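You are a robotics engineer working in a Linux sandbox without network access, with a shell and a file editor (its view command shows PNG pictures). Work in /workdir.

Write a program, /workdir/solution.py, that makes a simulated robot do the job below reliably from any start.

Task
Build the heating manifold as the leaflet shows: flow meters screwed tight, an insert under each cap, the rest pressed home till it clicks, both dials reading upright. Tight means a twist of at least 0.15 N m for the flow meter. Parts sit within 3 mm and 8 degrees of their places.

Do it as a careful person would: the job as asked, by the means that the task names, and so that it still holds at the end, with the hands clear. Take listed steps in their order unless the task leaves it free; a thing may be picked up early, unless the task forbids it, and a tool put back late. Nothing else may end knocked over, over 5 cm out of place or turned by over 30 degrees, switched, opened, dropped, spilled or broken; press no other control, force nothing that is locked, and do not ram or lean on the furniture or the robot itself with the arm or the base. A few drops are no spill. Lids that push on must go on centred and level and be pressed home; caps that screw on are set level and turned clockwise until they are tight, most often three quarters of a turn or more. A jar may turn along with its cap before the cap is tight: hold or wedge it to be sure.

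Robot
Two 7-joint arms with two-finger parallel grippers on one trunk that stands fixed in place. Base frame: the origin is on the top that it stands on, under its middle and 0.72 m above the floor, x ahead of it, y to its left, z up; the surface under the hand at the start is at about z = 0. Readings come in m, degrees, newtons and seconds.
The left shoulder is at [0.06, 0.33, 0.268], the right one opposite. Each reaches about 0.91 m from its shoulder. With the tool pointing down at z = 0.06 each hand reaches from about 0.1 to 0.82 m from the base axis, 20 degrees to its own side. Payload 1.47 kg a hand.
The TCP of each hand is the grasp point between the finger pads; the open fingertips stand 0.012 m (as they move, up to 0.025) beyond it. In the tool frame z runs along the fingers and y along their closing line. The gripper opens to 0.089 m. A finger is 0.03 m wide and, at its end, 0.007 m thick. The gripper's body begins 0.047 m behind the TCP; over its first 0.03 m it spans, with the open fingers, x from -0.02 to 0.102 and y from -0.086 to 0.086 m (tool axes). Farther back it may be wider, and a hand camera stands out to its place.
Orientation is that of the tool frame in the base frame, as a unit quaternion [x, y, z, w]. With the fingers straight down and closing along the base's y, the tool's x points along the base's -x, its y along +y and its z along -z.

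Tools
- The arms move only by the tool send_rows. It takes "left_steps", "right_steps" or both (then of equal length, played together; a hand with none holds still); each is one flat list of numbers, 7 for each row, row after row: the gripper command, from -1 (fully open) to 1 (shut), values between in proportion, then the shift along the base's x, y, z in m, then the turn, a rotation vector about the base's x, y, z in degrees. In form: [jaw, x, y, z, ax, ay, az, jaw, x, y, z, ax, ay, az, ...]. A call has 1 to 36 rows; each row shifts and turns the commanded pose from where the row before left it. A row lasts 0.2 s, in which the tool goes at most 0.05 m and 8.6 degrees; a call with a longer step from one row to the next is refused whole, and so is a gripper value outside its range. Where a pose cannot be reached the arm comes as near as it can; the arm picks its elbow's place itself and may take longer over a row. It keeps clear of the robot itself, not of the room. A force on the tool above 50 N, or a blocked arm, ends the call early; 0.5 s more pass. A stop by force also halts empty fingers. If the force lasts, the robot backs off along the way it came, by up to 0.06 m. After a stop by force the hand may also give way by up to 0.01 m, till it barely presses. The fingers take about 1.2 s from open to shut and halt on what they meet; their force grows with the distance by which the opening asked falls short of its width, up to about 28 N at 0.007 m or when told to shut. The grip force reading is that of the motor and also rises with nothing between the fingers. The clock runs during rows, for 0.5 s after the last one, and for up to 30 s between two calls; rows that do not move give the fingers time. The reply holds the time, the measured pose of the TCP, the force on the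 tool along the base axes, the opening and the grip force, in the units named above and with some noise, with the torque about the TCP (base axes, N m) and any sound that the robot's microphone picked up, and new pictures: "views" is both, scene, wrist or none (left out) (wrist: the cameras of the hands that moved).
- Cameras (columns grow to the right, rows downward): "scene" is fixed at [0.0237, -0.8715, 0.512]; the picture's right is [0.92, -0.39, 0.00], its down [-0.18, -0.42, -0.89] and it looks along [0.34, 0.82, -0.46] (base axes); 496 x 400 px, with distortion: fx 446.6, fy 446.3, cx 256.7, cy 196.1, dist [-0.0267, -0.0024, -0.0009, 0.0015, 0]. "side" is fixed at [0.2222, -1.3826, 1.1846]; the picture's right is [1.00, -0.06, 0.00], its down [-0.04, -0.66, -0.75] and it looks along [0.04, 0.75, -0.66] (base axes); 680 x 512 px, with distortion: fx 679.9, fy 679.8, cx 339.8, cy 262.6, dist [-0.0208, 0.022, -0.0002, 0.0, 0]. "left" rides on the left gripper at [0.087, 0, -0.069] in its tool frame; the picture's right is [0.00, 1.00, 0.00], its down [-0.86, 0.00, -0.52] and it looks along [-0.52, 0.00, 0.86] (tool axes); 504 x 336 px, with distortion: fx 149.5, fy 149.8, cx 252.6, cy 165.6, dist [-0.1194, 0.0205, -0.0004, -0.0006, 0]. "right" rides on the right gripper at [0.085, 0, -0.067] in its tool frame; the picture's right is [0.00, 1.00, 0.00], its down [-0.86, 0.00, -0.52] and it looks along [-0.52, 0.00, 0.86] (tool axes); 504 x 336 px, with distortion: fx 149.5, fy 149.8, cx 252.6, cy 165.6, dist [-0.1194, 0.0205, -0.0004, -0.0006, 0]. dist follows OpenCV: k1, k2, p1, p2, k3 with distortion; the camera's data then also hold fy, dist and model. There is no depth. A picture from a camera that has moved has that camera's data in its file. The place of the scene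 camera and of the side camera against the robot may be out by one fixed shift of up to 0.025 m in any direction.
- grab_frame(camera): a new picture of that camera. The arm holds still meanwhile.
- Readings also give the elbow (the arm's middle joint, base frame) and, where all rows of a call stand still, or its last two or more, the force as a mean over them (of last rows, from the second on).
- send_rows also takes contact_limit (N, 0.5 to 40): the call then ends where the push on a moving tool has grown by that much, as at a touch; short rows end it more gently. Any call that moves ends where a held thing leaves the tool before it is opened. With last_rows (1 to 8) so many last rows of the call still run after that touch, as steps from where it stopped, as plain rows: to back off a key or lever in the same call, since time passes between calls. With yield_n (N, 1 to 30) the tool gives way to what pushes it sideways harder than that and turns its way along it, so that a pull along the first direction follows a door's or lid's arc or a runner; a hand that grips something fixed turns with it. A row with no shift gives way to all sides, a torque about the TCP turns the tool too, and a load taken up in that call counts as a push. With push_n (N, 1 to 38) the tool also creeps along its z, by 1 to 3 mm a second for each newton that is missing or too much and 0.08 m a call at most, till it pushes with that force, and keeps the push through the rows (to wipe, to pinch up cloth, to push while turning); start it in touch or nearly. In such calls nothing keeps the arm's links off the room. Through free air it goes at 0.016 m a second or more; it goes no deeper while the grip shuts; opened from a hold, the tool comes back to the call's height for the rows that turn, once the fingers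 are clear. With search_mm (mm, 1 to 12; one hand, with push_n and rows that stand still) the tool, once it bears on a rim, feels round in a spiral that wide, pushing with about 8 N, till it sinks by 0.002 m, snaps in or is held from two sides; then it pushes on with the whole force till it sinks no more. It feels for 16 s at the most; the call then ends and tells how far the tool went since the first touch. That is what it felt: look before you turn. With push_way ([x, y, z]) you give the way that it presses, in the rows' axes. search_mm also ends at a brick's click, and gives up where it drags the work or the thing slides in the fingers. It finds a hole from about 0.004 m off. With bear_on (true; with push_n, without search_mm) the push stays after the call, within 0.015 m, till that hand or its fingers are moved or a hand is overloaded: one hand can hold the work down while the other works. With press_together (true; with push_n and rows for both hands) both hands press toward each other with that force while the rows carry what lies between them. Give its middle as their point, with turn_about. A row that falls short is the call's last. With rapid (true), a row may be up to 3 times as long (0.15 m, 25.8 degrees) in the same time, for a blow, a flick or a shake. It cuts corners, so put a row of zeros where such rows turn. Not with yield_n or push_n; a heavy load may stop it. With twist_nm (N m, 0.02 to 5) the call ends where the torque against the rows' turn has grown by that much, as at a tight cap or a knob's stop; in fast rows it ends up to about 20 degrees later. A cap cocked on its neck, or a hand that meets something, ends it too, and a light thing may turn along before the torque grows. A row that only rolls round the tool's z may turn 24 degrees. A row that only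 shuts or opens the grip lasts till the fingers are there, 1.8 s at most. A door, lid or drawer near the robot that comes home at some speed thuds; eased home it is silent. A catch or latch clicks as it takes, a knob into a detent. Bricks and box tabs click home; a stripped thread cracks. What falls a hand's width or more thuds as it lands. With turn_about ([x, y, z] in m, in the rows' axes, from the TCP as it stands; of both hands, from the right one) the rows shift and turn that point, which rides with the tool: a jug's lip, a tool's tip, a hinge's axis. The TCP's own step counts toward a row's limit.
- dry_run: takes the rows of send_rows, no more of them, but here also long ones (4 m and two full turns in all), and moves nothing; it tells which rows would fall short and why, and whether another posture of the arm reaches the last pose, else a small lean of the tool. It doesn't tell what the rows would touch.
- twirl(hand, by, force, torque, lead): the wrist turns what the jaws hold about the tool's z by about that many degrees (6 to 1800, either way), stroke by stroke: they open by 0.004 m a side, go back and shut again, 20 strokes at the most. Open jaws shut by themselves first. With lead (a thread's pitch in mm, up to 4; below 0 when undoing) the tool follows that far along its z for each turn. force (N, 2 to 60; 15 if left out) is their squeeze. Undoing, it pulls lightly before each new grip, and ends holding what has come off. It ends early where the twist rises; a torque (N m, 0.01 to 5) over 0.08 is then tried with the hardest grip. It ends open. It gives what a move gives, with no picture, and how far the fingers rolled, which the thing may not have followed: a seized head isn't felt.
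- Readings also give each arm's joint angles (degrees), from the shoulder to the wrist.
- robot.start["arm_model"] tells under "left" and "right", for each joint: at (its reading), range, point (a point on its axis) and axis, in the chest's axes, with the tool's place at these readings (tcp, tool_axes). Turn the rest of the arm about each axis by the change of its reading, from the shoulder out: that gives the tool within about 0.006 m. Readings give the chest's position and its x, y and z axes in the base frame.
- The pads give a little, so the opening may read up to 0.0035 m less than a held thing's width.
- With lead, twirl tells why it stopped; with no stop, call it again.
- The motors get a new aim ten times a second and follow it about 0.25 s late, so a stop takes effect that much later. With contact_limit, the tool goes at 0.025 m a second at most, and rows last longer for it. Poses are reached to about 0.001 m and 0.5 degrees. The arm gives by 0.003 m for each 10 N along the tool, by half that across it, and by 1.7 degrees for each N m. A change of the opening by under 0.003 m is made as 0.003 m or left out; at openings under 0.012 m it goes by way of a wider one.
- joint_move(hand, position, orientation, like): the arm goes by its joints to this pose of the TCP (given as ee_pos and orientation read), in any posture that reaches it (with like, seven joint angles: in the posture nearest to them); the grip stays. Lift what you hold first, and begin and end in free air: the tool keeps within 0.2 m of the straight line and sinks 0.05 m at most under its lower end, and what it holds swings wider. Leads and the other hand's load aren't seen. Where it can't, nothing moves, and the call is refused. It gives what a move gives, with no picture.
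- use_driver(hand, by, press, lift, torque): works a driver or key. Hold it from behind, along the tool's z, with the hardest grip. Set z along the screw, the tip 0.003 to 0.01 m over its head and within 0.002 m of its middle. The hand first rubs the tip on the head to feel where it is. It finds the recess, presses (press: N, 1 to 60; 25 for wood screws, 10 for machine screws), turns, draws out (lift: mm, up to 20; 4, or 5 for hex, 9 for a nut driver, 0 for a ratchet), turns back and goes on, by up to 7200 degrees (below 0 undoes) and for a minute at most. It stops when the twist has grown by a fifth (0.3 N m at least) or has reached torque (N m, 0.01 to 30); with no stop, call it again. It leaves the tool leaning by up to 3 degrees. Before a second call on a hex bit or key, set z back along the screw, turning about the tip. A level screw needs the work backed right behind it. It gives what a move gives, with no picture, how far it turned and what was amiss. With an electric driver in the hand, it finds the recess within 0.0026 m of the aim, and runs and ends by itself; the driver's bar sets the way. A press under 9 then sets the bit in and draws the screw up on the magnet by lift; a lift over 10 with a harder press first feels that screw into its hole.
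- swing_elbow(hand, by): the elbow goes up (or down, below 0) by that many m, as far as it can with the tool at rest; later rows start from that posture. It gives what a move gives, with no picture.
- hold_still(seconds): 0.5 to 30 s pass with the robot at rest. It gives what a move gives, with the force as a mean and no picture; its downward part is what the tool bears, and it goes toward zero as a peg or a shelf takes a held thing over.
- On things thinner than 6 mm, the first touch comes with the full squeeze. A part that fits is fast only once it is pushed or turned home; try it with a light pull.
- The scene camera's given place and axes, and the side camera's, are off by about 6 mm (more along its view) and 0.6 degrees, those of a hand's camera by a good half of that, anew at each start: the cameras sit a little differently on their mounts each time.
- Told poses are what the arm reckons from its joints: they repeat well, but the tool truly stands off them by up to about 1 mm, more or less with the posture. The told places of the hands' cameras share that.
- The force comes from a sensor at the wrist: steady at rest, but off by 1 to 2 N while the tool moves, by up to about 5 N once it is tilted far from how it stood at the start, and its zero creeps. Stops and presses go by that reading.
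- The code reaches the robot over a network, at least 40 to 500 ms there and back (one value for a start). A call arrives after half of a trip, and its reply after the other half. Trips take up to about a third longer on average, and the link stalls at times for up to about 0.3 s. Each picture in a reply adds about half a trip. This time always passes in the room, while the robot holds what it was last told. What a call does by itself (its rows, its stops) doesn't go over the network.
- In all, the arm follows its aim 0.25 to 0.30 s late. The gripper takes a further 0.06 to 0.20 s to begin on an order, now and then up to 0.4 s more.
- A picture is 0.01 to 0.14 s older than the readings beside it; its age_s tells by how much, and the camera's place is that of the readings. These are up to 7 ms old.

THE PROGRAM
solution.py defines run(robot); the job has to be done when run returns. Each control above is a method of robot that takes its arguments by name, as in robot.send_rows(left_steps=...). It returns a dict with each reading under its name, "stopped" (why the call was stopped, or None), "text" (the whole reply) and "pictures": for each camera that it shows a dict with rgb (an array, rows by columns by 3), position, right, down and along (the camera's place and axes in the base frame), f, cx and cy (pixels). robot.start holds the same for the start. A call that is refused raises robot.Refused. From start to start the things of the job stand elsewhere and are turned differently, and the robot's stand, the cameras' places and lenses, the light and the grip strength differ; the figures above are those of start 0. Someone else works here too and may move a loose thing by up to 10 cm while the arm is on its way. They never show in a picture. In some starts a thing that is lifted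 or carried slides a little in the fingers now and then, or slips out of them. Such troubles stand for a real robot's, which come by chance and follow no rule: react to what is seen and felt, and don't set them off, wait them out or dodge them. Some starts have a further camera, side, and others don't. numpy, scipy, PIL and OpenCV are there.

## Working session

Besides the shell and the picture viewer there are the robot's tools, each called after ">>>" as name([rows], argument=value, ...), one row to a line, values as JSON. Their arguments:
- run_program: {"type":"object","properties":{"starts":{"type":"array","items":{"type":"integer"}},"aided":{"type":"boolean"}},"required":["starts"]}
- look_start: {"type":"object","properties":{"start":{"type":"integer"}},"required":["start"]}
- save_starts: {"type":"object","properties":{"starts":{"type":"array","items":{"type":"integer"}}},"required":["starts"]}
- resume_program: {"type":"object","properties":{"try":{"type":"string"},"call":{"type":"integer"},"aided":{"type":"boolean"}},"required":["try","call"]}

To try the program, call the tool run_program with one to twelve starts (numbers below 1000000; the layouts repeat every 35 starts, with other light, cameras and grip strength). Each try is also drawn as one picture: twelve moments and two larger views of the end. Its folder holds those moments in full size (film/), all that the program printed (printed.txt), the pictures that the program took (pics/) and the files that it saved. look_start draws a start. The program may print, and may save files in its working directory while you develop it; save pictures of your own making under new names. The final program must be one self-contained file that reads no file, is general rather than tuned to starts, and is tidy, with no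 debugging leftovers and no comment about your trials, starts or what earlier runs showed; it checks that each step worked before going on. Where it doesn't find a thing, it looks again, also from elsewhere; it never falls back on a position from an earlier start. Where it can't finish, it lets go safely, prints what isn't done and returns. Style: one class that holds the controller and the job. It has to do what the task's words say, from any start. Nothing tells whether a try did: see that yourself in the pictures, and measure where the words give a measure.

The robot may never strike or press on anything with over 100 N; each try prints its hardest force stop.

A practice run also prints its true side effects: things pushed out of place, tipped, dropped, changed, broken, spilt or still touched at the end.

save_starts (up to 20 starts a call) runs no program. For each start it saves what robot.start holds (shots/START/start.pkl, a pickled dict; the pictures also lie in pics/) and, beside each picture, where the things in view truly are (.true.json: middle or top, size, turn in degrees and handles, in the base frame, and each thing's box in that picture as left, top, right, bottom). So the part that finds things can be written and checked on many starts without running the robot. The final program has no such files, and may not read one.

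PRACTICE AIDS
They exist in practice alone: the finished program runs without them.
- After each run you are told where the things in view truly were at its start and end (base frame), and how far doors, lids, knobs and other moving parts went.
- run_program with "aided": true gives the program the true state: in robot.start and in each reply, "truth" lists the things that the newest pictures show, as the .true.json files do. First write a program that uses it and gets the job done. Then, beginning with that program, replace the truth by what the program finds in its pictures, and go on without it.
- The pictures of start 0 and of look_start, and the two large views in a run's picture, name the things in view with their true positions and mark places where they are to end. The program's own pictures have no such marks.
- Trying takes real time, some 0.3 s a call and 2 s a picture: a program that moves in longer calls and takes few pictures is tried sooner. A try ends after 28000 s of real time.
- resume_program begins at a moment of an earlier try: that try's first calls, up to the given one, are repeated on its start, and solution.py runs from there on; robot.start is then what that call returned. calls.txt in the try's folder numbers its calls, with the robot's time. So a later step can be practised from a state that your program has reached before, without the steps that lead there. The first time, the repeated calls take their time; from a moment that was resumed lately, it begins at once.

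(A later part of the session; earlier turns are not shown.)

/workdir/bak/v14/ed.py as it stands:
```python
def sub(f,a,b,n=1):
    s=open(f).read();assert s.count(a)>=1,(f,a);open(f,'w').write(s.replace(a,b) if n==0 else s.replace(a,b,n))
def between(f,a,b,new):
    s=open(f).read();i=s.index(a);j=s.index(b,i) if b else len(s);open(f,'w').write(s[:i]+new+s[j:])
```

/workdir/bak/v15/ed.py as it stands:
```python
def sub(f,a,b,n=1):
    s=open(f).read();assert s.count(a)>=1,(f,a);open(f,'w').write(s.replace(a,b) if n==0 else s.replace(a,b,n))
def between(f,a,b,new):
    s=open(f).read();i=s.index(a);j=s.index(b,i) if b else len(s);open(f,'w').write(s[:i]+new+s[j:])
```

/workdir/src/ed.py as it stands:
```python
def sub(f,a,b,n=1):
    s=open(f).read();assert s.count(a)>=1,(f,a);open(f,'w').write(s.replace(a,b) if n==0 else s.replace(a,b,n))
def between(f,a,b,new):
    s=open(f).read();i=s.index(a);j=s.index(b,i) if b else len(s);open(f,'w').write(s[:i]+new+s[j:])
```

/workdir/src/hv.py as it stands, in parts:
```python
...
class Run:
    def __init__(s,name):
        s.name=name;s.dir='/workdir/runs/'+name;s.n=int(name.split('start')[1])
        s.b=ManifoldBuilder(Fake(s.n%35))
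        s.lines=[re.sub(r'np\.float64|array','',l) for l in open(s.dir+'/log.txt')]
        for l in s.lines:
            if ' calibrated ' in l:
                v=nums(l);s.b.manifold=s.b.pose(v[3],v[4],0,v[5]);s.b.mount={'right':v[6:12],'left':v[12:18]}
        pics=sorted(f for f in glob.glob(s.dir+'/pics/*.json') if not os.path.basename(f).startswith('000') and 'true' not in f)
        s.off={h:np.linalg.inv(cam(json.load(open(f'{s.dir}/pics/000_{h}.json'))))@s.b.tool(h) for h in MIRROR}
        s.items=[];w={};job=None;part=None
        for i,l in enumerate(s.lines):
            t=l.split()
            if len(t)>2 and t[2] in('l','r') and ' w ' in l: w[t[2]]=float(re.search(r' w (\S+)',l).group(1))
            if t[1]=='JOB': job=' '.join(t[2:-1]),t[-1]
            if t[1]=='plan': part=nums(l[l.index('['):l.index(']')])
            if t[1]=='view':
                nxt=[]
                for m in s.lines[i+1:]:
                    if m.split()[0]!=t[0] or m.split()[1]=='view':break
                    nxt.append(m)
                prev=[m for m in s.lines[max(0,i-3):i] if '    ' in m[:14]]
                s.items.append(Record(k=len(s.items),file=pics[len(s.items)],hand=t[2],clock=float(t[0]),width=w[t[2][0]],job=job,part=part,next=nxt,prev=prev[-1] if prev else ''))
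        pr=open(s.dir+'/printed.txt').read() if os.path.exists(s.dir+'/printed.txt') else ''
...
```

```bash
cd /workdir/src; python - <<'EOF'
from ed import *
sub('hv.py',"""pics=sorted(f for f in glob.glob(s.dir+'/pics/*.json') if not os.path.basename(f).startswith('000') and 'true' not in f)""","""pics=sorted((f for f in glob.glob(s.dir+'/pics/*.json') if not os.path.basename(f).startswith('000') and 'true' not in f),key=lambda f:int(os.path.basename(f).split('_')[0]))""")
EOF
python t_sv.py 018_13:1352 018_26:2002 018_13:1500 018_26:1080 018_3:1365 018_3:1440 018_0:2307 018_13:2280 018_26:1861 018_3:2119
```

```text
018_13:1352 cap [0.2   0.232 0.01 ] 0 [(180, 689), (90, 1012), (0, 1234)] odd [   0 1266] 0.67
018_26:2002 cap [ 0.107 -0.403  0.018] 0 [(180, 1013), (90, 1133), (0, 1231)] odd [   1 1266] 0.75
018_13:1500 air vent [0.222 0.042 0.026] 162 [(90, 220), (0, 603)] odd [ 162 1078] 0.59
018_26:1080 air vent [ 0.4   -0.672  0.01 ] 90 [(0, 526), (90, 1585)] odd [  92 1602] 0.73
018_3:1365 air vent [ 0.274 -0.163  0.058] 137 [(90, 805), (0, 915)] odd [ 137 1418] 0.73
018_3:1440 air vent [ 0.266 -0.056  0.026] 167 [(90, 181), (0, 826)] odd [ 167 1144] 0.64
018_0:2307 handle [ 0.331 -0.05   0.01 ] 90 [(180, 457), (0, 552), (90, 1046)] odd [  62 1155] 0.81
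018_13:2280 handle [0.254 0.385 0.01 ] None [(90, -82), (0, -61), (180, -44)] odd [180 -39] -0.07
018_26:1861 handle [ 0.333 -0.047  0.01 ] 0 [(180, 743), (90, 791), (0, 851)] odd [ 18 933] 0.76
018_3:2119 handle [0.288 0.322 0.01 ] 0 [(180, 502), (90, 620), (0, 722)] odd [  0 801] 1.34
```

View /workdir/w/o.png

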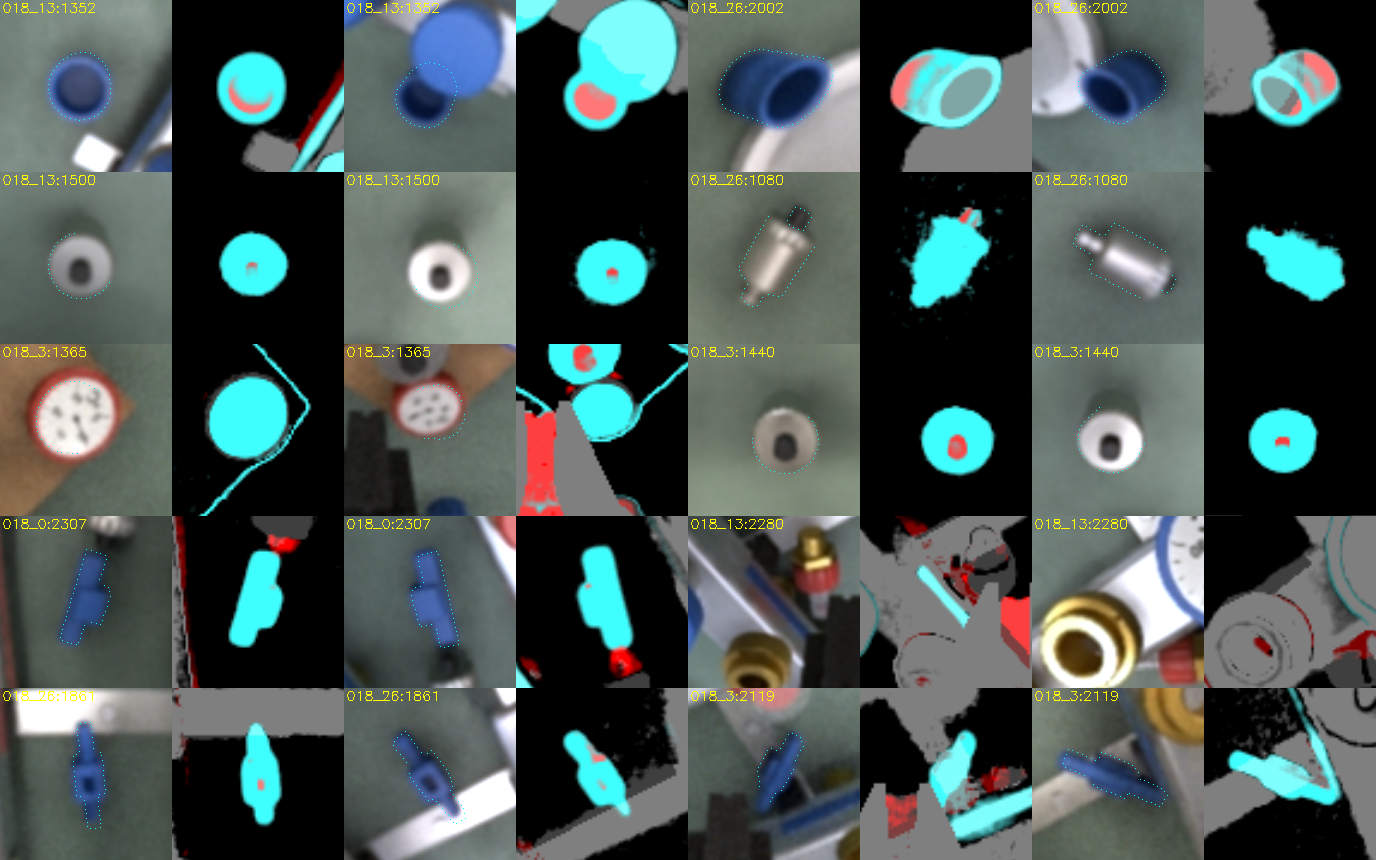

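```bash
cd /workdir/src; wc -l a_head.py b_arm.py c_see.py d_fit.py e_find.py e_stray.py f_job.py z_run.py y_log.py; cat a_head.py b_arm.py
```

```text
  222 a_head.py
  301 b_arm.py
  128 c_see.py
  113 d_fit.py
  162 e_find.py
  148 e_stray.py
  583 f_job.py
    4 z_run.py
   20 y_log.py
 1681 total
"""Builds the heating manifold: finds the parts with the hand cameras and fits them in the leaflet's order.

Lengths are in m and angles in degrees. A pose is a 4 x 4 matrix in the base frame.
"""
import heapq
import re  #D
from functools import partial
from itertools import product
from types import SimpleNamespace as Record

import cv2
import numpy as np
from scipy.spatial.transform import Rotation

# The arms, as they stand with all joints at zero, measured from the shoulder. The left one mirrors the right one.
MIRROR = {'right': 1, 'left': -1}
SHOULDER = np.array([0.06, -0.33, 0.268])
PIVOTS = np.array([(0, 0, 0), (0, 0, 0), (0, 0, 0.293), (0.0525, 0, 0.293), (-0.025, 0, 0.6355), (-0.025, 0, 0.6355),
                   (-0.101, 0, 0.7)])
TOOL_POINT = np.array([-0.101, 0, 0.8807])
LOWEST = np.array([-168, -110, -168, 28, -166, -88, -166])
HIGHEST = np.array([168, 110, 168, 175, 166, 170, 166])
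PARKED = np.array([0, -20, 0, 60, 0, 140, 0.0])
LINKS = [  # joints before the link, its two ends, its radius
    (2, (0, 0.06, 0), (0, 0, 0.17), 0.052), (3, (0, 0, 0.17), (0.0525, -0.015, 0.293), 0.05),
    (4, (0.0525, -0.06, 0.293), (-0.025, 0, 0.45), 0.05), (5, (-0.025, 0, 0.45), (-0.025, -0.065, 0.6355), 0.043),
    (6, (-0.025, 0, 0.6355), (-0.101, -0.015, 0.6355), 0.044), (6, (-0.101, 0, 0.62), (-0.101, 0, 0.74), 0.042)]
BASES = [(0.06, y, 0, 0, 0, radius, top) for y in (-0.33, 0.33) for radius, top in ((0.066, 0.03), (0.056, 0.32))]
FULL_OPENING, FINGER_HALF, FINGER_BALLS = 0.0888, 0.015, 126
GIVE = np.array([0.00015, 0.00015, 0.0003])  # m for each N, along the tool's axes

# The manifold, from its middle on the bench: bars at x = +-BAR, everything else along y.
BAR = 0.065
PORTS = (-0.0825, -0.0275, 0.0275, 0.0825)
VENT_SOCKET, DIAL_SOCKET, SPINDLE = -0.145, 0.145, 0.2075
LEAFLET_LEAN, LEAFLET_HALF, LEAFLET_HEIGHT = 30, 0.21, 0.27

# The parts, with heights from their own foot. rest: the foot as laid out; seat: the foot when fitted; mouth: the foot
# where it first meets its place; catch: how far above its seat it stops under a light push; tilts: how it can lie.
KINDS = {'flow meter': Record(rest=0.012, seat=0.065, mouth=0.077, catch=0.0047, tilts=(0, 90)),
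         'valve insert': Record(rest=0.006, seat=0.0655, mouth=0.083, catch=0.0, tilts=(0, 78, 126)),
         'cap': Record(rest=0.0, seat=0.075, mouth=0.1, catch=0.001, tilts=(0, 90, 180)),
         'air vent': Record(rest=0.014, seat=0.0655, mouth=0.077, catch=0.001, tilts=(0, 90)),
         'thermometer': Record(rest=0.006, seat=0.065, mouth=0.085, catch=0.001, tilts=(0, 54, 90, 180)),
         'handle': Record(rest=0.0, seat=0.071, mouth=0.082, catch=0.001, tilts=(0, 90, 180))}

# How each is gripped. width: between the jaws; tip and top: the band that the fingers take; lean: how far the tool may
# lean; yaws: how it may be turned; offsets: where the part's axis may lie along the fingers' width.
ALL_ROUND, OFFSETS = range(0, 360, 15), (0, -0.005, 0.005, -0.009, 0.009)
GRIPS = {'flow meter': Record(width=0.027, tip=0.0185, top=0.0345, lean=0, yaws=ALL_ROUND, offsets=OFFSETS),
         'valve insert': Record(width=0.022, tip=0.0205, top=0.029, lean=15, yaws=ALL_ROUND, offsets=OFFSETS),
         'cap': Record(width=0.035, tip=0.008, top=0.029, lean=45, yaws=ALL_ROUND, offsets=OFFSETS),
         'air vent': Record(width=0.029, tip=0.024, top=0.047, lean=30, yaws=ALL_ROUND, offsets=OFFSETS),
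         'thermometer': Record(width=0.04, tip=0.022, top=0.034, lean=15, yaws=ALL_ROUND, offsets=OFFSETS),
         'handle': Record(width=0.016, tip=0.003, top=0.0155, lean=30, yaws=(-90, 90), offsets=OFFSETS)}
# Shallow grips that only serve to lay a hemmed-in handle aside: across the ends of its blade, and on half of the blade.
BLADE_GRIPS = [Record(width=0.054, tip=0.011, top=0.019, lean=30, yaws=(0, 180), offsets=OFFSETS),
               Record(width=0.007, tip=0.011, top=0.019, lean=0, yaws=(-90, 90), offsets=(-0.027, 0.027, -0.034, 0.034))]
KEYED = ('thermometer', 'handle')  # these have to point the right way
CLICKING = ('cap', 'air vent', 'thermometer', 'handle')
BLOCK_TOP = 0.024
HEMMED_IN = 150  # the cost of a grasp from which on it is worth laying the part aside first
SEARCH_SPOTS = [(-0.04, 0.38), (-0.14, 0.27), (0.09, 0.3), (-0.1, 0.46), (0.07, 0.46), (-0.15, 0.1), (0, 0.1), (-0.15, -0.1),
                (0, -0.1), (0.12, 0), (-0.1, -0.35), (0.07, -0.35), (0, 0.58), (0, -0.52)]
DIAL_MARKS = np.array([  # the hub, the figures and the needle: angle from the dial's top, radius, darkness
    (0, 0, 1.0), (0, 0.009, 1.0), (-67.5, 0.009, 1.0), (-135, 0.009, 1.0), (135, 0.009, 0.7), (180, 0.011, 1.2),
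    (67.5, 0.003, 0.5), (67.5, 0.006, 0.6), (67.5, 0.009, 1.2), (67.5, 0.012, 0.5)])
TIGHT = 0.3  # N m
THREAD_PITCH, THREAD_TURN = 1.5, 1080  # mm a turn, and the turn from the thread's start to its end

# How much of red, green and blue tells a colour from what lies around it.
TINT = {'brass': (1.0, 0.0, -1.0), 'gilt': (-0.3, 1.3, -1.0), 'gold': (-0.3, 1.3, -1.0), 'red': (1.0, -1.4, 0.0),
        'blue': (-0.8, -0.2, 1.0), 'black': (-0.33, -0.33, -0.33), 'white': (0.0, 0.0, 1.0), 'grey': (0.0, 0.0, 0.5)}
HUES = {'red': 1, 'blue': 2, 'gilt': 3, 'gold': 3, 'brass': 3, 'grey': 4, 'white': 4, 'black': 5}
FREE_ROWS = 262
CELL, BENCH_CELL = 0.002, 0.005
UP = np.array([0.0, 0.0, 1.0])


class ManifoldBuilder:
    """The controller of both arms and the job that they do."""

    def __init__(self, robot):
        self.robot = robot
        self.state = dict(robot.start)
        self.jaw = {hand: 1 - 2 * min(self.state[hand + '_gripper_width'] / FULL_OPENING, 1) for hand in MIRROR}
        self.mount = {hand: np.zeros(6) for hand in MIRROR}
        self.trail = {hand: [] for hand in MIRROR}
        self.dice = np.random.default_rng(0)
        self.active = None
        self.held = None
        self.fallen = None
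        self.manifold = None
        self.parts = []
        self.jobs = self.list_jobs()
        self.bench_x, self.bench_y = np.arange(0, 0.8, BENCH_CELL), np.arange(-1.0, 1.2, BENCH_CELL)
        self.bench = np.zeros((len(self.bench_x), len(self.bench_y)), bool)
        self.leaflet = None
        self.left_edge = 1.2
        self.cells_x, self.cells_y = np.arange(0.02, 0.62, CELL), np.arange(-1.0, 1.1, CELL)
        self.wood = np.zeros((len(self.cells_x), len(self.cells_y)), np.uint8)
        self.blocks = []
        self.clicked = False
        self.first_views = {hand: self.make_view(hand, robot.start['pictures'][hand]) for hand in MIRROR}

    def list_jobs(self):
        """The jobs in the leaflet's order, with their seats as seen from the manifold."""
        places = [('flow meter', 'red', BAR, y) for y in PORTS]
        places += [(kind, colour, -BAR, y) for kind, colour in (('valve insert', None), ('cap', 'blue')) for y in PORTS]
        places += [('air vent', None, x, VENT_SOCKET) for x in (BAR, -BAR)]
        places += [(kind, colour, x, y) for kind, y in (('thermometer', DIAL_SOCKET), ('handle', SPINDLE))
                   for colour, x in (('red', BAR), ('blue', -BAR))]
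        jobs = []
        for kind, colour, x, y in places:
            data = KINDS[kind]
            name = f"{kind} on the {'far' if x > 0 else 'near'} bar" + (f', port {PORTS.index(y) + 1}' if y in PORTS else '')
            jobs.append(Record(name=name, kind=kind, colour=colour, seat=self.pose(x, y, data.seat), catch=data.catch,
                               travel=data.mouth - data.seat, after=jobs[-len(PORTS)] if kind == 'cap' else None,
                               tilt=0, turns=(0,) if kind in KEYED else None, fitting=True, placed=False, done=False, failures=[]))
        return jobs

    # ---------------------------------------------------------------- geometry

    @staticmethod
    def turn(axis, angle):
        """Rotation matrices about one of the three axes."""
        angle = np.radians(np.asarray(angle, float))
        i, j = (axis + 1) % 3, (axis + 2) % 3
        matrix = np.zeros(angle.shape + (3, 3))
        matrix[..., axis, axis] = 1
        matrix[..., i, i] = matrix[..., j, j] = np.cos(angle)
        matrix[..., j, i] = np.sin(angle)
        matrix[..., i, j] = -np.sin(angle)
        return matrix

    def pose(self, x=0.0, y=0.0, z=0.0, yaw=0.0, pitch=0.0):
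        matrix = np.eye(4)
        matrix[:3, :3] = self.turn(2, yaw) @ self.turn(1, pitch)
        matrix[:3, 3] = x, y, z
        return matrix

    @staticmethod
    def shifted(pose, by):
        pose = pose.copy()
        pose[:3, 3] += by
        return pose

    @staticmethod
    def apply(pose, points):
        return np.asarray(points, float) @ pose[:3, :3].T + pose[:3, 3]

    @staticmethod
    def yaw(pose):
        return np.degrees(np.arctan2(-pose[0, 1], pose[1, 1]))

    @staticmethod
    def pitch(pose):
        return np.degrees(np.arctan2(-pose[2, 0], pose[2, 2]))

    @staticmethod
    def difference(first, last):
        """The shift and the rotation vector that lead from one pose to another."""
        return last[:3, 3] - first[:3, 3], Rotation.from_matrix(last[:3, :3] @ first[:3, :3].T).as_rotvec(degrees=True)

    def alike(self, first, last, distance, angle):
        shift, twist = self.difference(first, last)
        return np.linalg.norm(shift) < distance and np.linalg.norm(twist) < angle

    @staticmethod
    def disc(colour, radius, low, high, x=0.0, y=0.0, traced=True):
        """A convex piece of a thing: an upright cylinder."""
        a = np.linspace(0, 2 * np.pi, 32, endpoint=False)
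        ring = np.c_[x + radius * np.cos(a), y + radius * np.sin(a)]
        points = np.r_[np.c_[ring, np.full(32, low)], np.c_[ring, np.full(32, high)]]
        return Record(colour=colour, traced=traced, points=points, column=(x, y, 0, 0, radius, high))

    @staticmethod
    def box(colour, xs, ys, zs, traced=True):
        """A convex piece of a thing: a box between these limits."""
        points = np.array([(x, y, z) for x in xs for y in ys for z in zs], float)
        return Record(colour=colour, traced=traced, points=points,
                      column=(np.mean(xs), np.mean(ys), np.ptp(xs) / 2, np.ptp(ys) / 2, 0, max(zs)))

    def shape(self, kind, colour=None):
        """The pieces of a part, the main one first. The traced ones give the outline that the cameras follow."""
        disc, box, rest = self.disc, self.box, partial(self.disc, traced=False)
        if kind == 'flow meter':
            return [disc('red', 0.0135, 0.0185, 0.0345), rest('grey', 0.0065, 0.0345, 0.064),
                    rest('gilt', 0.0115, 0.012, 0.0185), rest('gilt', 0.0065, 0, 0.012)]
        if kind == 'valve insert':
            return [disc('gilt', 0.0105, 0.018, 0.0288), disc('gold', 0.0105, 0.0288, 0.029),
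                    rest('grey', 0.002, 0.029, 0.035), rest('gilt', 0.007, 0, 0.018)]
        if kind == 'cap':
            return [disc('blue', 0.0175, 0, 0.029), rest('black', 0.013, 0, 0.0001)]
        if kind == 'air vent':
            return [rest('grey', 0.014, 0.014, 0.047), disc('grey', 0.014, 0.047, 0.0475),
                    disc('black', 0.0047, 0.048, 0.056), rest('grey', 0.0055, 0, 0.014)]
        if kind == 'thermometer':
            return [disc(colour, 0.02, 0.02, 0.034), disc('white', 0.017, 0.034, 0.0342), rest('grey', 0.005, 0, 0.02)]
        return [box(colour, (-0.0035, 0.0035), (-0.027, 0.027), (0.008, 0.019)),
                box(colour, (-0.0075, 0.0075), (-0.009, 0.009), (0, 0.0155)), rest('black', 0.004, 0, 0.0001)]

    def brass_shape(self):
        """The brass ports and spindles of the manifold."""
        pieces = []
        for y in PORTS:
            pieces += [self.disc('brass', 0.0135, 0.063, 0.0764, BAR, y), self.disc('brass', 0.017, 0.063, 0.075, -BAR, y),
                       self.disc('brass', 0.0135, 0.075, 0.0824, -BAR, y)]
        return pieces + [self.box('brass', (x - 0.0025, x + 0.0025), (SPINDLE - 0.004, SPINDLE + 0.004), (0.072, 0.082))
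                         for x in (-BAR, BAR)]

    def steel_shape(self):
        """The bars of the manifold, their sockets and the straps that they stand on."""
        pieces = [self.box('grey', (-0.11, 0.11), (y - 0.012, y + 0.012), (0, 0.008)) for y in (-0.11, 0.11)]
        for x in (-BAR, BAR):
            pieces += [self.box('grey', (x - 0.017, x + 0.017), (-0.17, 0.18), (0.029, 0.063)),
                       self.box('grey', (x - 0.014, x + 0.014), (-0.178, -0.17), (0.032, 0.06)),
                       self.box('grey', (x - 0.021, x + 0.021), (0.175, 0.24), (0.026, 0.066)),
                       self.disc('grey', 0.011, 0.063, 0.077, x, VENT_SOCKET),
                       self.disc('grey', 0.0105, 0.063, 0.085, x, DIAL_SOCKET)]
        return pieces

    # ---------------------------------------------------------------- the arms' model

    def frames(self, hand, joints):
        """The frames of the links, and last of the tool, for each row of joint angles."""
        joints = np.atleast_2d(joints)
        side = MIRROR[hand]
        frame = np.tile(self.pose(*(SHOULDER * (1, side, 1))), (len(joints), 1, 1))
        frames = [frame]
        for i, pivot in enumerate(PIVOTS):
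            step = np.tile(np.eye(4), (len(joints), 1, 1))
            step[:, :3, :3] = self.turn(1, joints[:, i]) if i % 2 else self.turn(2, side * joints[:, i])
            step[:, :3, 3] = pivot - step[:, :3, :3] @ pivot
            frame = frame @ step
            frames.append(frame)
        return frames + [frame @ self.pose(*TOOL_POINT, yaw=180)]

    def postures(self, hand, pose):
        """All postures that reach a pose, sampled along the last joint, and how awkward each one is."""
        side = MIRROR[hand]
        q7 = np.repeat(np.arange(-165, 165.1, 1.5), 4)
        wrist_way, shoulder_way = np.tile([1, 1, -1, -1], len(q7) // 4), np.tile([1, -1], len(q7) // 2)
        upper, fore = PIVOTS[3], PIVOTS[4] - PIVOTS[3]
        flange = pose[:3, :3] @ self.turn(2, 180 - side * q7)
        span = pose[:3, 3] - flange @ (TOOL_POINT - PIVOTS[5]) - SHOULDER * (1, side, 1)
        with np.errstate(invalid='ignore'):
            bend = ((span ** 2).sum(1) - upper @ upper - fore @ fore) / np.sqrt(4 * (upper @ upper) * (fore @ fore))
            q4 = np.degrees(np.arccos(bend) + np.arctan2(upper[0], upper[2]) - np.arctan2(fore[0], fore[2]))
            in_fore = self.turn(1, -q4) @ upper + fore
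            in_flange = np.einsum('ni,nij->nj', span, flange)
            q6 = np.degrees(np.arctan2(-in_flange[:, 0], in_flange[:, 2])
                            + wrist_way * np.arccos(in_fore[:, 2] / np.hypot(in_flange[:, 0], in_flange[:, 2])))
            wrist = flange @ self.turn(1, -q6)
            in_wrist = np.einsum('ni,nij->nj', span, wrist) * np.sign(in_fore[:, :1])
            q5 = np.degrees(np.arctan2(-in_wrist[:, 1], in_wrist[:, 0]))
            arm = wrist @ self.turn(2, -q5) @ self.turn(1, -q4)
            q2 = shoulder_way * np.degrees(np.arccos(arm[:, 2, 2]))
        q1 = np.degrees(np.arctan2(shoulder_way * arm[:, 1, 2], shoulder_way * arm[:, 0, 2]))
        q3 = np.degrees(np.arctan2(shoulder_way * arm[:, 2, 1], -shoulder_way * arm[:, 2, 0]))
        lean = np.degrees(np.abs(np.arcsin(arm[:, 2, 1])))
        # With the elbow in an upright plane, the first and the third joint share one turn: the first takes it all.
        upright = lean < 1.5
        q1 = np.where(upright, (q1 + q3 + 180) % 360 - 180, q1)
        q2 = np.where(upright, q2 * np.cos(np.radians(q3)), q2)
        q3 = np.where(upright, 0, q3)
        joints = np.c_[side * q1, q2, side * q3, q4, side * q5, (q6 + 180) % 360 - 180, q7]
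        spare = np.minimum(joints - LOWEST, HIGHEST - joints)
        cost = lean + 0.3 * np.abs(q3) + 0.2 * np.abs(q5) + np.maximum(10 - spare, 0).sum(1)
        good = np.all(spare > 0, axis=1) & (lean < 40) & (np.abs(q1) < 150)
        return joints[good], cost[good]

    def posture_near(self, hand, pose, like):
        joints, cost = self.postures(hand, pose)
        return joints[np.argmin(np.abs(joints - like).sum(1) + cost)] if len(joints) else None

    def arm_balls(self, hand, joints):
        """Balls that cover the links, as x, y, z and radius, for each row of joint angles."""
        frames = self.frames(hand, joints)
        balls = []
        for index, first, last, radius in LINKS:
            local = np.linspace(first, last, 4) * (1, MIRROR[hand], 1)
            centres = local @ frames[index][:, :3, :3].transpose(0, 2, 1) + frames[index][:, None, :3, 3]
            balls.append(np.concatenate([centres, np.full(centres.shape[:2] + (1,), radius)], 2))
        return np.concatenate(balls, 1)

    @staticmethod
    def fingertip(width):
        """How far the fingertips stand beyond the TCP at an opening."""
        return 0.0255 - 0.013 * (width / FULL_OPENING) ** 3

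    def tool_balls(self, width):
        """Balls that cover the fingers, the gripper, its camera and what it holds, in the tool's frame."""
        tip = self.fingertip(width)
        profile = [(0, 0), (0.0075, 0), (0.0075, 0.009), (0, 0.018), (0.0115, 0.018), (0.0115, 0.029), (0.017, 0.04),
                   (0.027, 0.052), (0.037, 0.064)]
        balls = [(x, side * (width / 2 + out), tip - back, 0.0005 + 0.05 * back)
                 for x in np.linspace(-FINGER_HALF, FINGER_HALF, 7) for side in (-1, 1) for out, back in profile]
        balls += [(x, y, -0.064, 0.02) for x in (-0.018, 0, 0.018) for y in np.linspace(-0.05, 0.05, 6)]
        balls += [(x, y, -0.079, 0.023) for x in (0.06, 0.093) for y in (-0.012, 0.012)]
        balls += [(-0.04, y, -0.094, 0.024) for y in (-0.02, 0, 0.02)] + [(0, 0, z, 0.056) for z in (-0.105, -0.14)]
        return np.array(balls)

    def moved_balls(self, pose, balls):
        return np.c_[self.apply(pose, balls[:, :3]), balls[:, 3]]

    def part_balls(self, part, pose):
        points = np.concatenate([piece.points[::max(1, len(piece.points) // 16)] for piece in part.shape])
        return np.c_[self.apply(pose, points), np.zeros(len(points))]

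    # ---------------------------------------------------------------- the room's model

    def columns(self, shape, pose):
        """Upright columns that hold a thing: x, y, yaw, two half widths, the corners' radius and the top."""
        if pose[2, 2] < 0.98:
            points = self.apply(pose, np.concatenate([piece.points for piece in shape]))
            (x, y), size, yaw = cv2.minAreaRect((1000 * points[:, :2]).astype(np.float32))
            return [(x / 1000, y / 1000, yaw, size[0] / 2000, size[1] / 2000, 0, points[:, 2].max())]
        return [(*self.apply(pose, (x, y, 0))[:2], self.yaw(pose), a, b, radius, top + pose[2, 3])
                for x, y, a, b, radius, top in (piece.column for piece in shape)]

    def room(self, hand, without=None):
        """What this hand has to keep clear of."""
        columns = [(0, 0, 0, 0, 0, 0.07, 0.1), (-0.03, 0, 0, 0.03, 0, 0.035, 1.0)] + self.blocks
        if self.manifold is not None:
            columns += self.columns(self.steel_shape() + self.brass_shape(), self.manifold)
        for part in self.parts:
            if part is not without and part is not self.held:
                columns += self.columns(part.shape, part.pose)
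        other = self.other(hand)
        joints = self.joints(other) if self.active is None else PARKED
        tool = self.moved_balls(self.frames(other, joints)[-1][0], self.tool_balls(FULL_OPENING)[::7])
        return Record(columns=np.array(columns), balls=np.r_[self.arm_balls(other, joints)[0], tool])

    @staticmethod
    def column_gaps(columns, points):
        """The gap from each point (rows) to each column."""
        x, y, z = points.T[:, :, None]
        cx, cy, yaw, a, b, corner, top = columns.T
        cos, sin = np.cos(np.radians(yaw)), np.sin(np.radians(yaw))
        aside = np.hypot(np.maximum(np.abs((x - cx) * cos + (y - cy) * sin) - a, 0),
                         np.maximum(np.abs((y - cy) * cos - (x - cx) * sin) - b, 0)) - corner
        above = z - top
        return np.where((aside > 0) & (above > 0), np.hypot(aside, above), np.maximum(aside, above))

    def leaflet_gaps(self, points):
        """The gap from each point to the leaflet, which leans back from its lower edge."""
        if self.leaflet is None:
            return np.ones(len(points))
        x, y, z = self.apply(np.linalg.inv(self.leaflet), points).T
        lean = np.radians(LEAFLET_LEAN)
        sides = np.array([z * np.sin(lean) - x * np.cos(lean), np.abs(y) - LEAFLET_HALF, z - LEAFLET_HEIGHT])
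        return np.linalg.norm(np.maximum(sides, 0), axis=0) + np.minimum(sides.max(0), 0) - 0.004 - 0.03 * z

    def gaps(self, room, balls, bases=True):
        """The gap from each ball (rows) to each thing in the room."""
        balls = balls.reshape(-1, 4)
        x, y, z, radius = balls.T[:, :, None]
        things = self.column_gaps(np.r_[room.columns, BASES] if bases else room.columns, balls[:, :3])
        ox, oy, oz, size = room.balls.T
        other_arm = (np.sqrt((x - ox) ** 2 + (y - oy) ** 2 + (z - oz) ** 2) - size).min(1, keepdims=True) - 0.015
        return np.c_[things, z, self.left_edge - y, self.leaflet_gaps(balls[:, :3]), other_arm] - radius

    def carried_balls(self, hand):
        balls = self.tool_balls(self.opening(hand))
        if self.held is not None and hand == self.active:
            balls = np.r_[balls, self.part_balls(self.held, self.held.hold)]
        return balls

    def clearance(self, hand, joints, room, tool):
        """The least gap between the room and an arm, for each row of joint angles."""
        poses = self.frames(hand, joints)[-1]
        arm = self.arm_balls(hand, joints)
        gripper = np.array([self.moved_balls(pose, tool) for pose in poses])
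        return np.min([self.gaps(room, balls, bases).reshape(len(poses), -1).min(1)
                       for balls, bases in ((arm[:, :12], False), (arm[:, 12:], True), (gripper, True))], axis=0)

    # ---------------------------------------------------------------- moving

    @staticmethod
    def other(hand):
        return 'left' if hand == 'right' else 'right'

    def joints(self, hand):
        return np.array(self.state[hand + '_joint angles'], float)

    def opening(self, hand):
        return self.state[hand + '_gripper_width']

    def force(self, hand):
        return np.array(self.state[hand + '_wrist_force'], float)

    def tool(self, hand):
        pose = self.pose(*self.state[hand + '_ee_pos'])
        pose[:3, :3] = Rotation.from_quat(self.state[hand + '_orientation']).as_matrix()
        return pose

    def call(self, control, **arguments):
        """Runs one of the robot's controls and keeps its readings."""
        reply = getattr(self.robot, control)(**arguments)
        self.state.update(reply)
        self.clicked |= any(sound in str(reply.get('heard')) for sound in ('snap', 'click'))
        self.debug(control, arguments, reply)  #D
        return reply

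    def rows(self, hand, steps, **options):
        flat = [float(value) for step in steps for value in (self.jaw[hand], *step)]
        return self.call('send_rows', **{hand + '_steps': flat}, **options)

    def set_jaws(self, hand, width):
        jaw = float(np.clip(1 - 2 * width / FULL_OPENING, -1, 1))
        if jaw != self.jaw[hand]:
            self.jaw[hand] = jaw
            self.rows(hand, np.zeros((1, 6)))

    def glide(self, hand, poses, step=0.025, exact=False, **options):
        """Takes the tool in straight lines through poses near by, and tells whether it got to the last one."""
        steps, now = [], self.tool(hand)
        for pose in poses:
            shift, twist = self.difference(now, pose)
            count = int(np.ceil(max(np.linalg.norm(shift) / step, np.linalg.norm(twist) / 4, 1)))
            steps += [np.r_[shift, twist] / count] * count
            now = pose
        for first in range(0, len(steps), 36):
            if self.rows(hand, steps[first:first + 36], **options)['stopped']:
                return False
        if exact and not self.alike(self.tool(hand), now, 0.0008, 0.8):
            return self.glide(hand, [now], step, **options)
        return self.alike(self.tool(hand), now, 0.003, 2)

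    def bear(self, hand, force, idle):
        """Steps the tool so that it presses straight down with this force; idle is the reading with no touch."""
        axes = self.tool(hand)[:3, :3]
        step = -axes @ (GIVE * ((force * UP - self.force(hand) + idle) @ axes))
        self.rows(hand, [np.r_[step / 2, 0, 0, 0]] * 2 + [np.zeros(6)] * 2)

    def way_is_free(self, hand, first, last, room, tool, margin):
        """Whether the joints can run evenly from one posture to another."""
        path = np.linspace(first, last, int(np.clip(np.abs(last - first).max() / 3, 8, 40)))
        points = self.frames(hand, path)[-1][:, :3, 3]
        stray = np.linalg.norm(points - np.linspace(points[0], points[-1], len(points)), axis=1)
        if stray.max() > 0.18 or points[:, 2].min() < min(points[0, 2], points[-1, 2]) - 0.04:
            return False
        gaps = self.clearance(hand, path, room, tool)
        away = np.minimum(np.linalg.norm(points - points[0], axis=1), np.linalg.norm(points - points[-1], axis=1))
        needed = np.minimum(min(gaps[0], gaps[-1], 0.01) - 0.002 + 8 * margin * away, margin)
        return bool(np.all(gaps > needed) and gaps.min() > min(gaps[0] - 0.002, 0))

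    def waypoints(self, hand, start, goal):
        """Postures that a way may lead through: raised ones, ones with the elbow opened, and the last ones visited."""
        nodes = [(start + goal) / 2 - (0, by, 0, 0, 0, -by, 0) for by in (15, 35)]
        for joints in (start, goal):
            pose = self.frames(hand, joints)[-1][0]
            nodes += [self.posture_near(hand, self.shifted(pose, lift * UP), joints) for lift in (0.06, 0.13)]
            nodes += [joints - (0, by, 0, 0, 0, -by, 0) for by in (12, 30)]
            nodes += [np.r_[joints[0] + joints[2], -25, 0, elbow, joints[4], wrist, joints[6]]
                      for elbow, wrist in ((60, 60), (115, 85))]
        return [PARKED] + self.trail[hand][-3:] + [joints for joints in nodes if joints is not None]

    @staticmethod
    def first_leg(nodes, is_free):
        """Where the shortest way from node 0 to node 1 leads first; None where there is no way."""
        queue, done = [(0.0, [0])], set()
        while queue:
            cost, way = heapq.heappop(queue)
            if way[-1] in done or len(way) > 1 and not is_free(*way[-2:]):
                continue
            if way[-1] == 1:
                return way[1]
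            done.add(way[-1])
            for i in set(range(len(nodes))) - done:
                first, last = nodes[way[-1]], nodes[i]
                # The wrist can't turn over while the elbow is folded.
                folded = max(first[3], last[3], 140) - 140 if abs(first[4] - last[4]) > 45 else 0
                heapq.heappush(queue, (cost + 40 + np.linalg.norm(last - first) + 20 * folded, way + [i]))
        return None

    def travel(self, hand, goal, pose=None):
        """Takes an arm through free air to a posture, and tells whether it got there."""
        room, tool = self.room(hand), self.carried_balls(hand)
        tool = np.r_[tool[:FINGER_BALLS:3], tool[FINGER_BALLS:]]
        nodes, checked, tried, margins = [self.joints(hand), goal], {}, [], [0.025, 0.025, 0.015, 0.008]

        def is_free(i, j):
            key = (nodes[i].tobytes(), j, margins[0])
            if key not in checked:
                checked[key] = self.way_is_free(hand, nodes[i], nodes[j], room, tool, margins[0])
            return checked[key] and not any(j == to and (j > 1 or np.array_equal(start, nodes[i])) for start, to in tried)

        def add(postures):
            postures = np.clip(postures, LOWEST + 2, HIGHEST - 2)
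            nodes.extend(postures[self.clearance(hand, postures, room, tool) > 0.003])

        add(self.waypoints(hand, *nodes))
        while margins and len(tried) < 16 and sum(to == 1 for _, to in tried) < 3:
            to = self.first_leg(nodes, is_free)
            if to is None:
                margins.pop(0)
                add(np.repeat([nodes[0], goal, (nodes[0] + goal) / 2], 10, 0)
                    + self.dice.normal((0, -10, 0, 0, 0, 10, 0), (15, 12, 5, 15, 15, 20, 25), (30, 7)))
                continue
            tried.append((nodes[0], to))
            aim = pose if to == 1 and pose is not None else self.frames(hand, nodes[to])[-1][0]
            try:
                reply = self.call('joint_move', hand=hand, position=aim[:3, 3].tolist(), like=nodes[to].tolist(),
                                  orientation=Rotation.from_matrix(aim[:3, :3]).as_quat().tolist())
            except self.robot.Refused:
                self.log('REFUSED', nodes[0], nodes[to])  #D
                continue
            self.trail[hand].append(nodes[0])
            if reply['stopped'] or to == 1:
                return not reply['stopped']
            nodes[0] = self.joints(hand)
        self.log('NO WAY', hand, self.joints(hand), goal)  #D
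        return False

    def take_over(self, hand):
        """Parks the other arm, so that this one has the bench to itself."""
        other = self.other(hand)
        if np.abs(self.joints(other) - PARKED).max() > 25 and not self.travel(other, PARKED):
            raise RuntimeError(f'the {other} arm found no way to its parking place')
        self.active = hand
```

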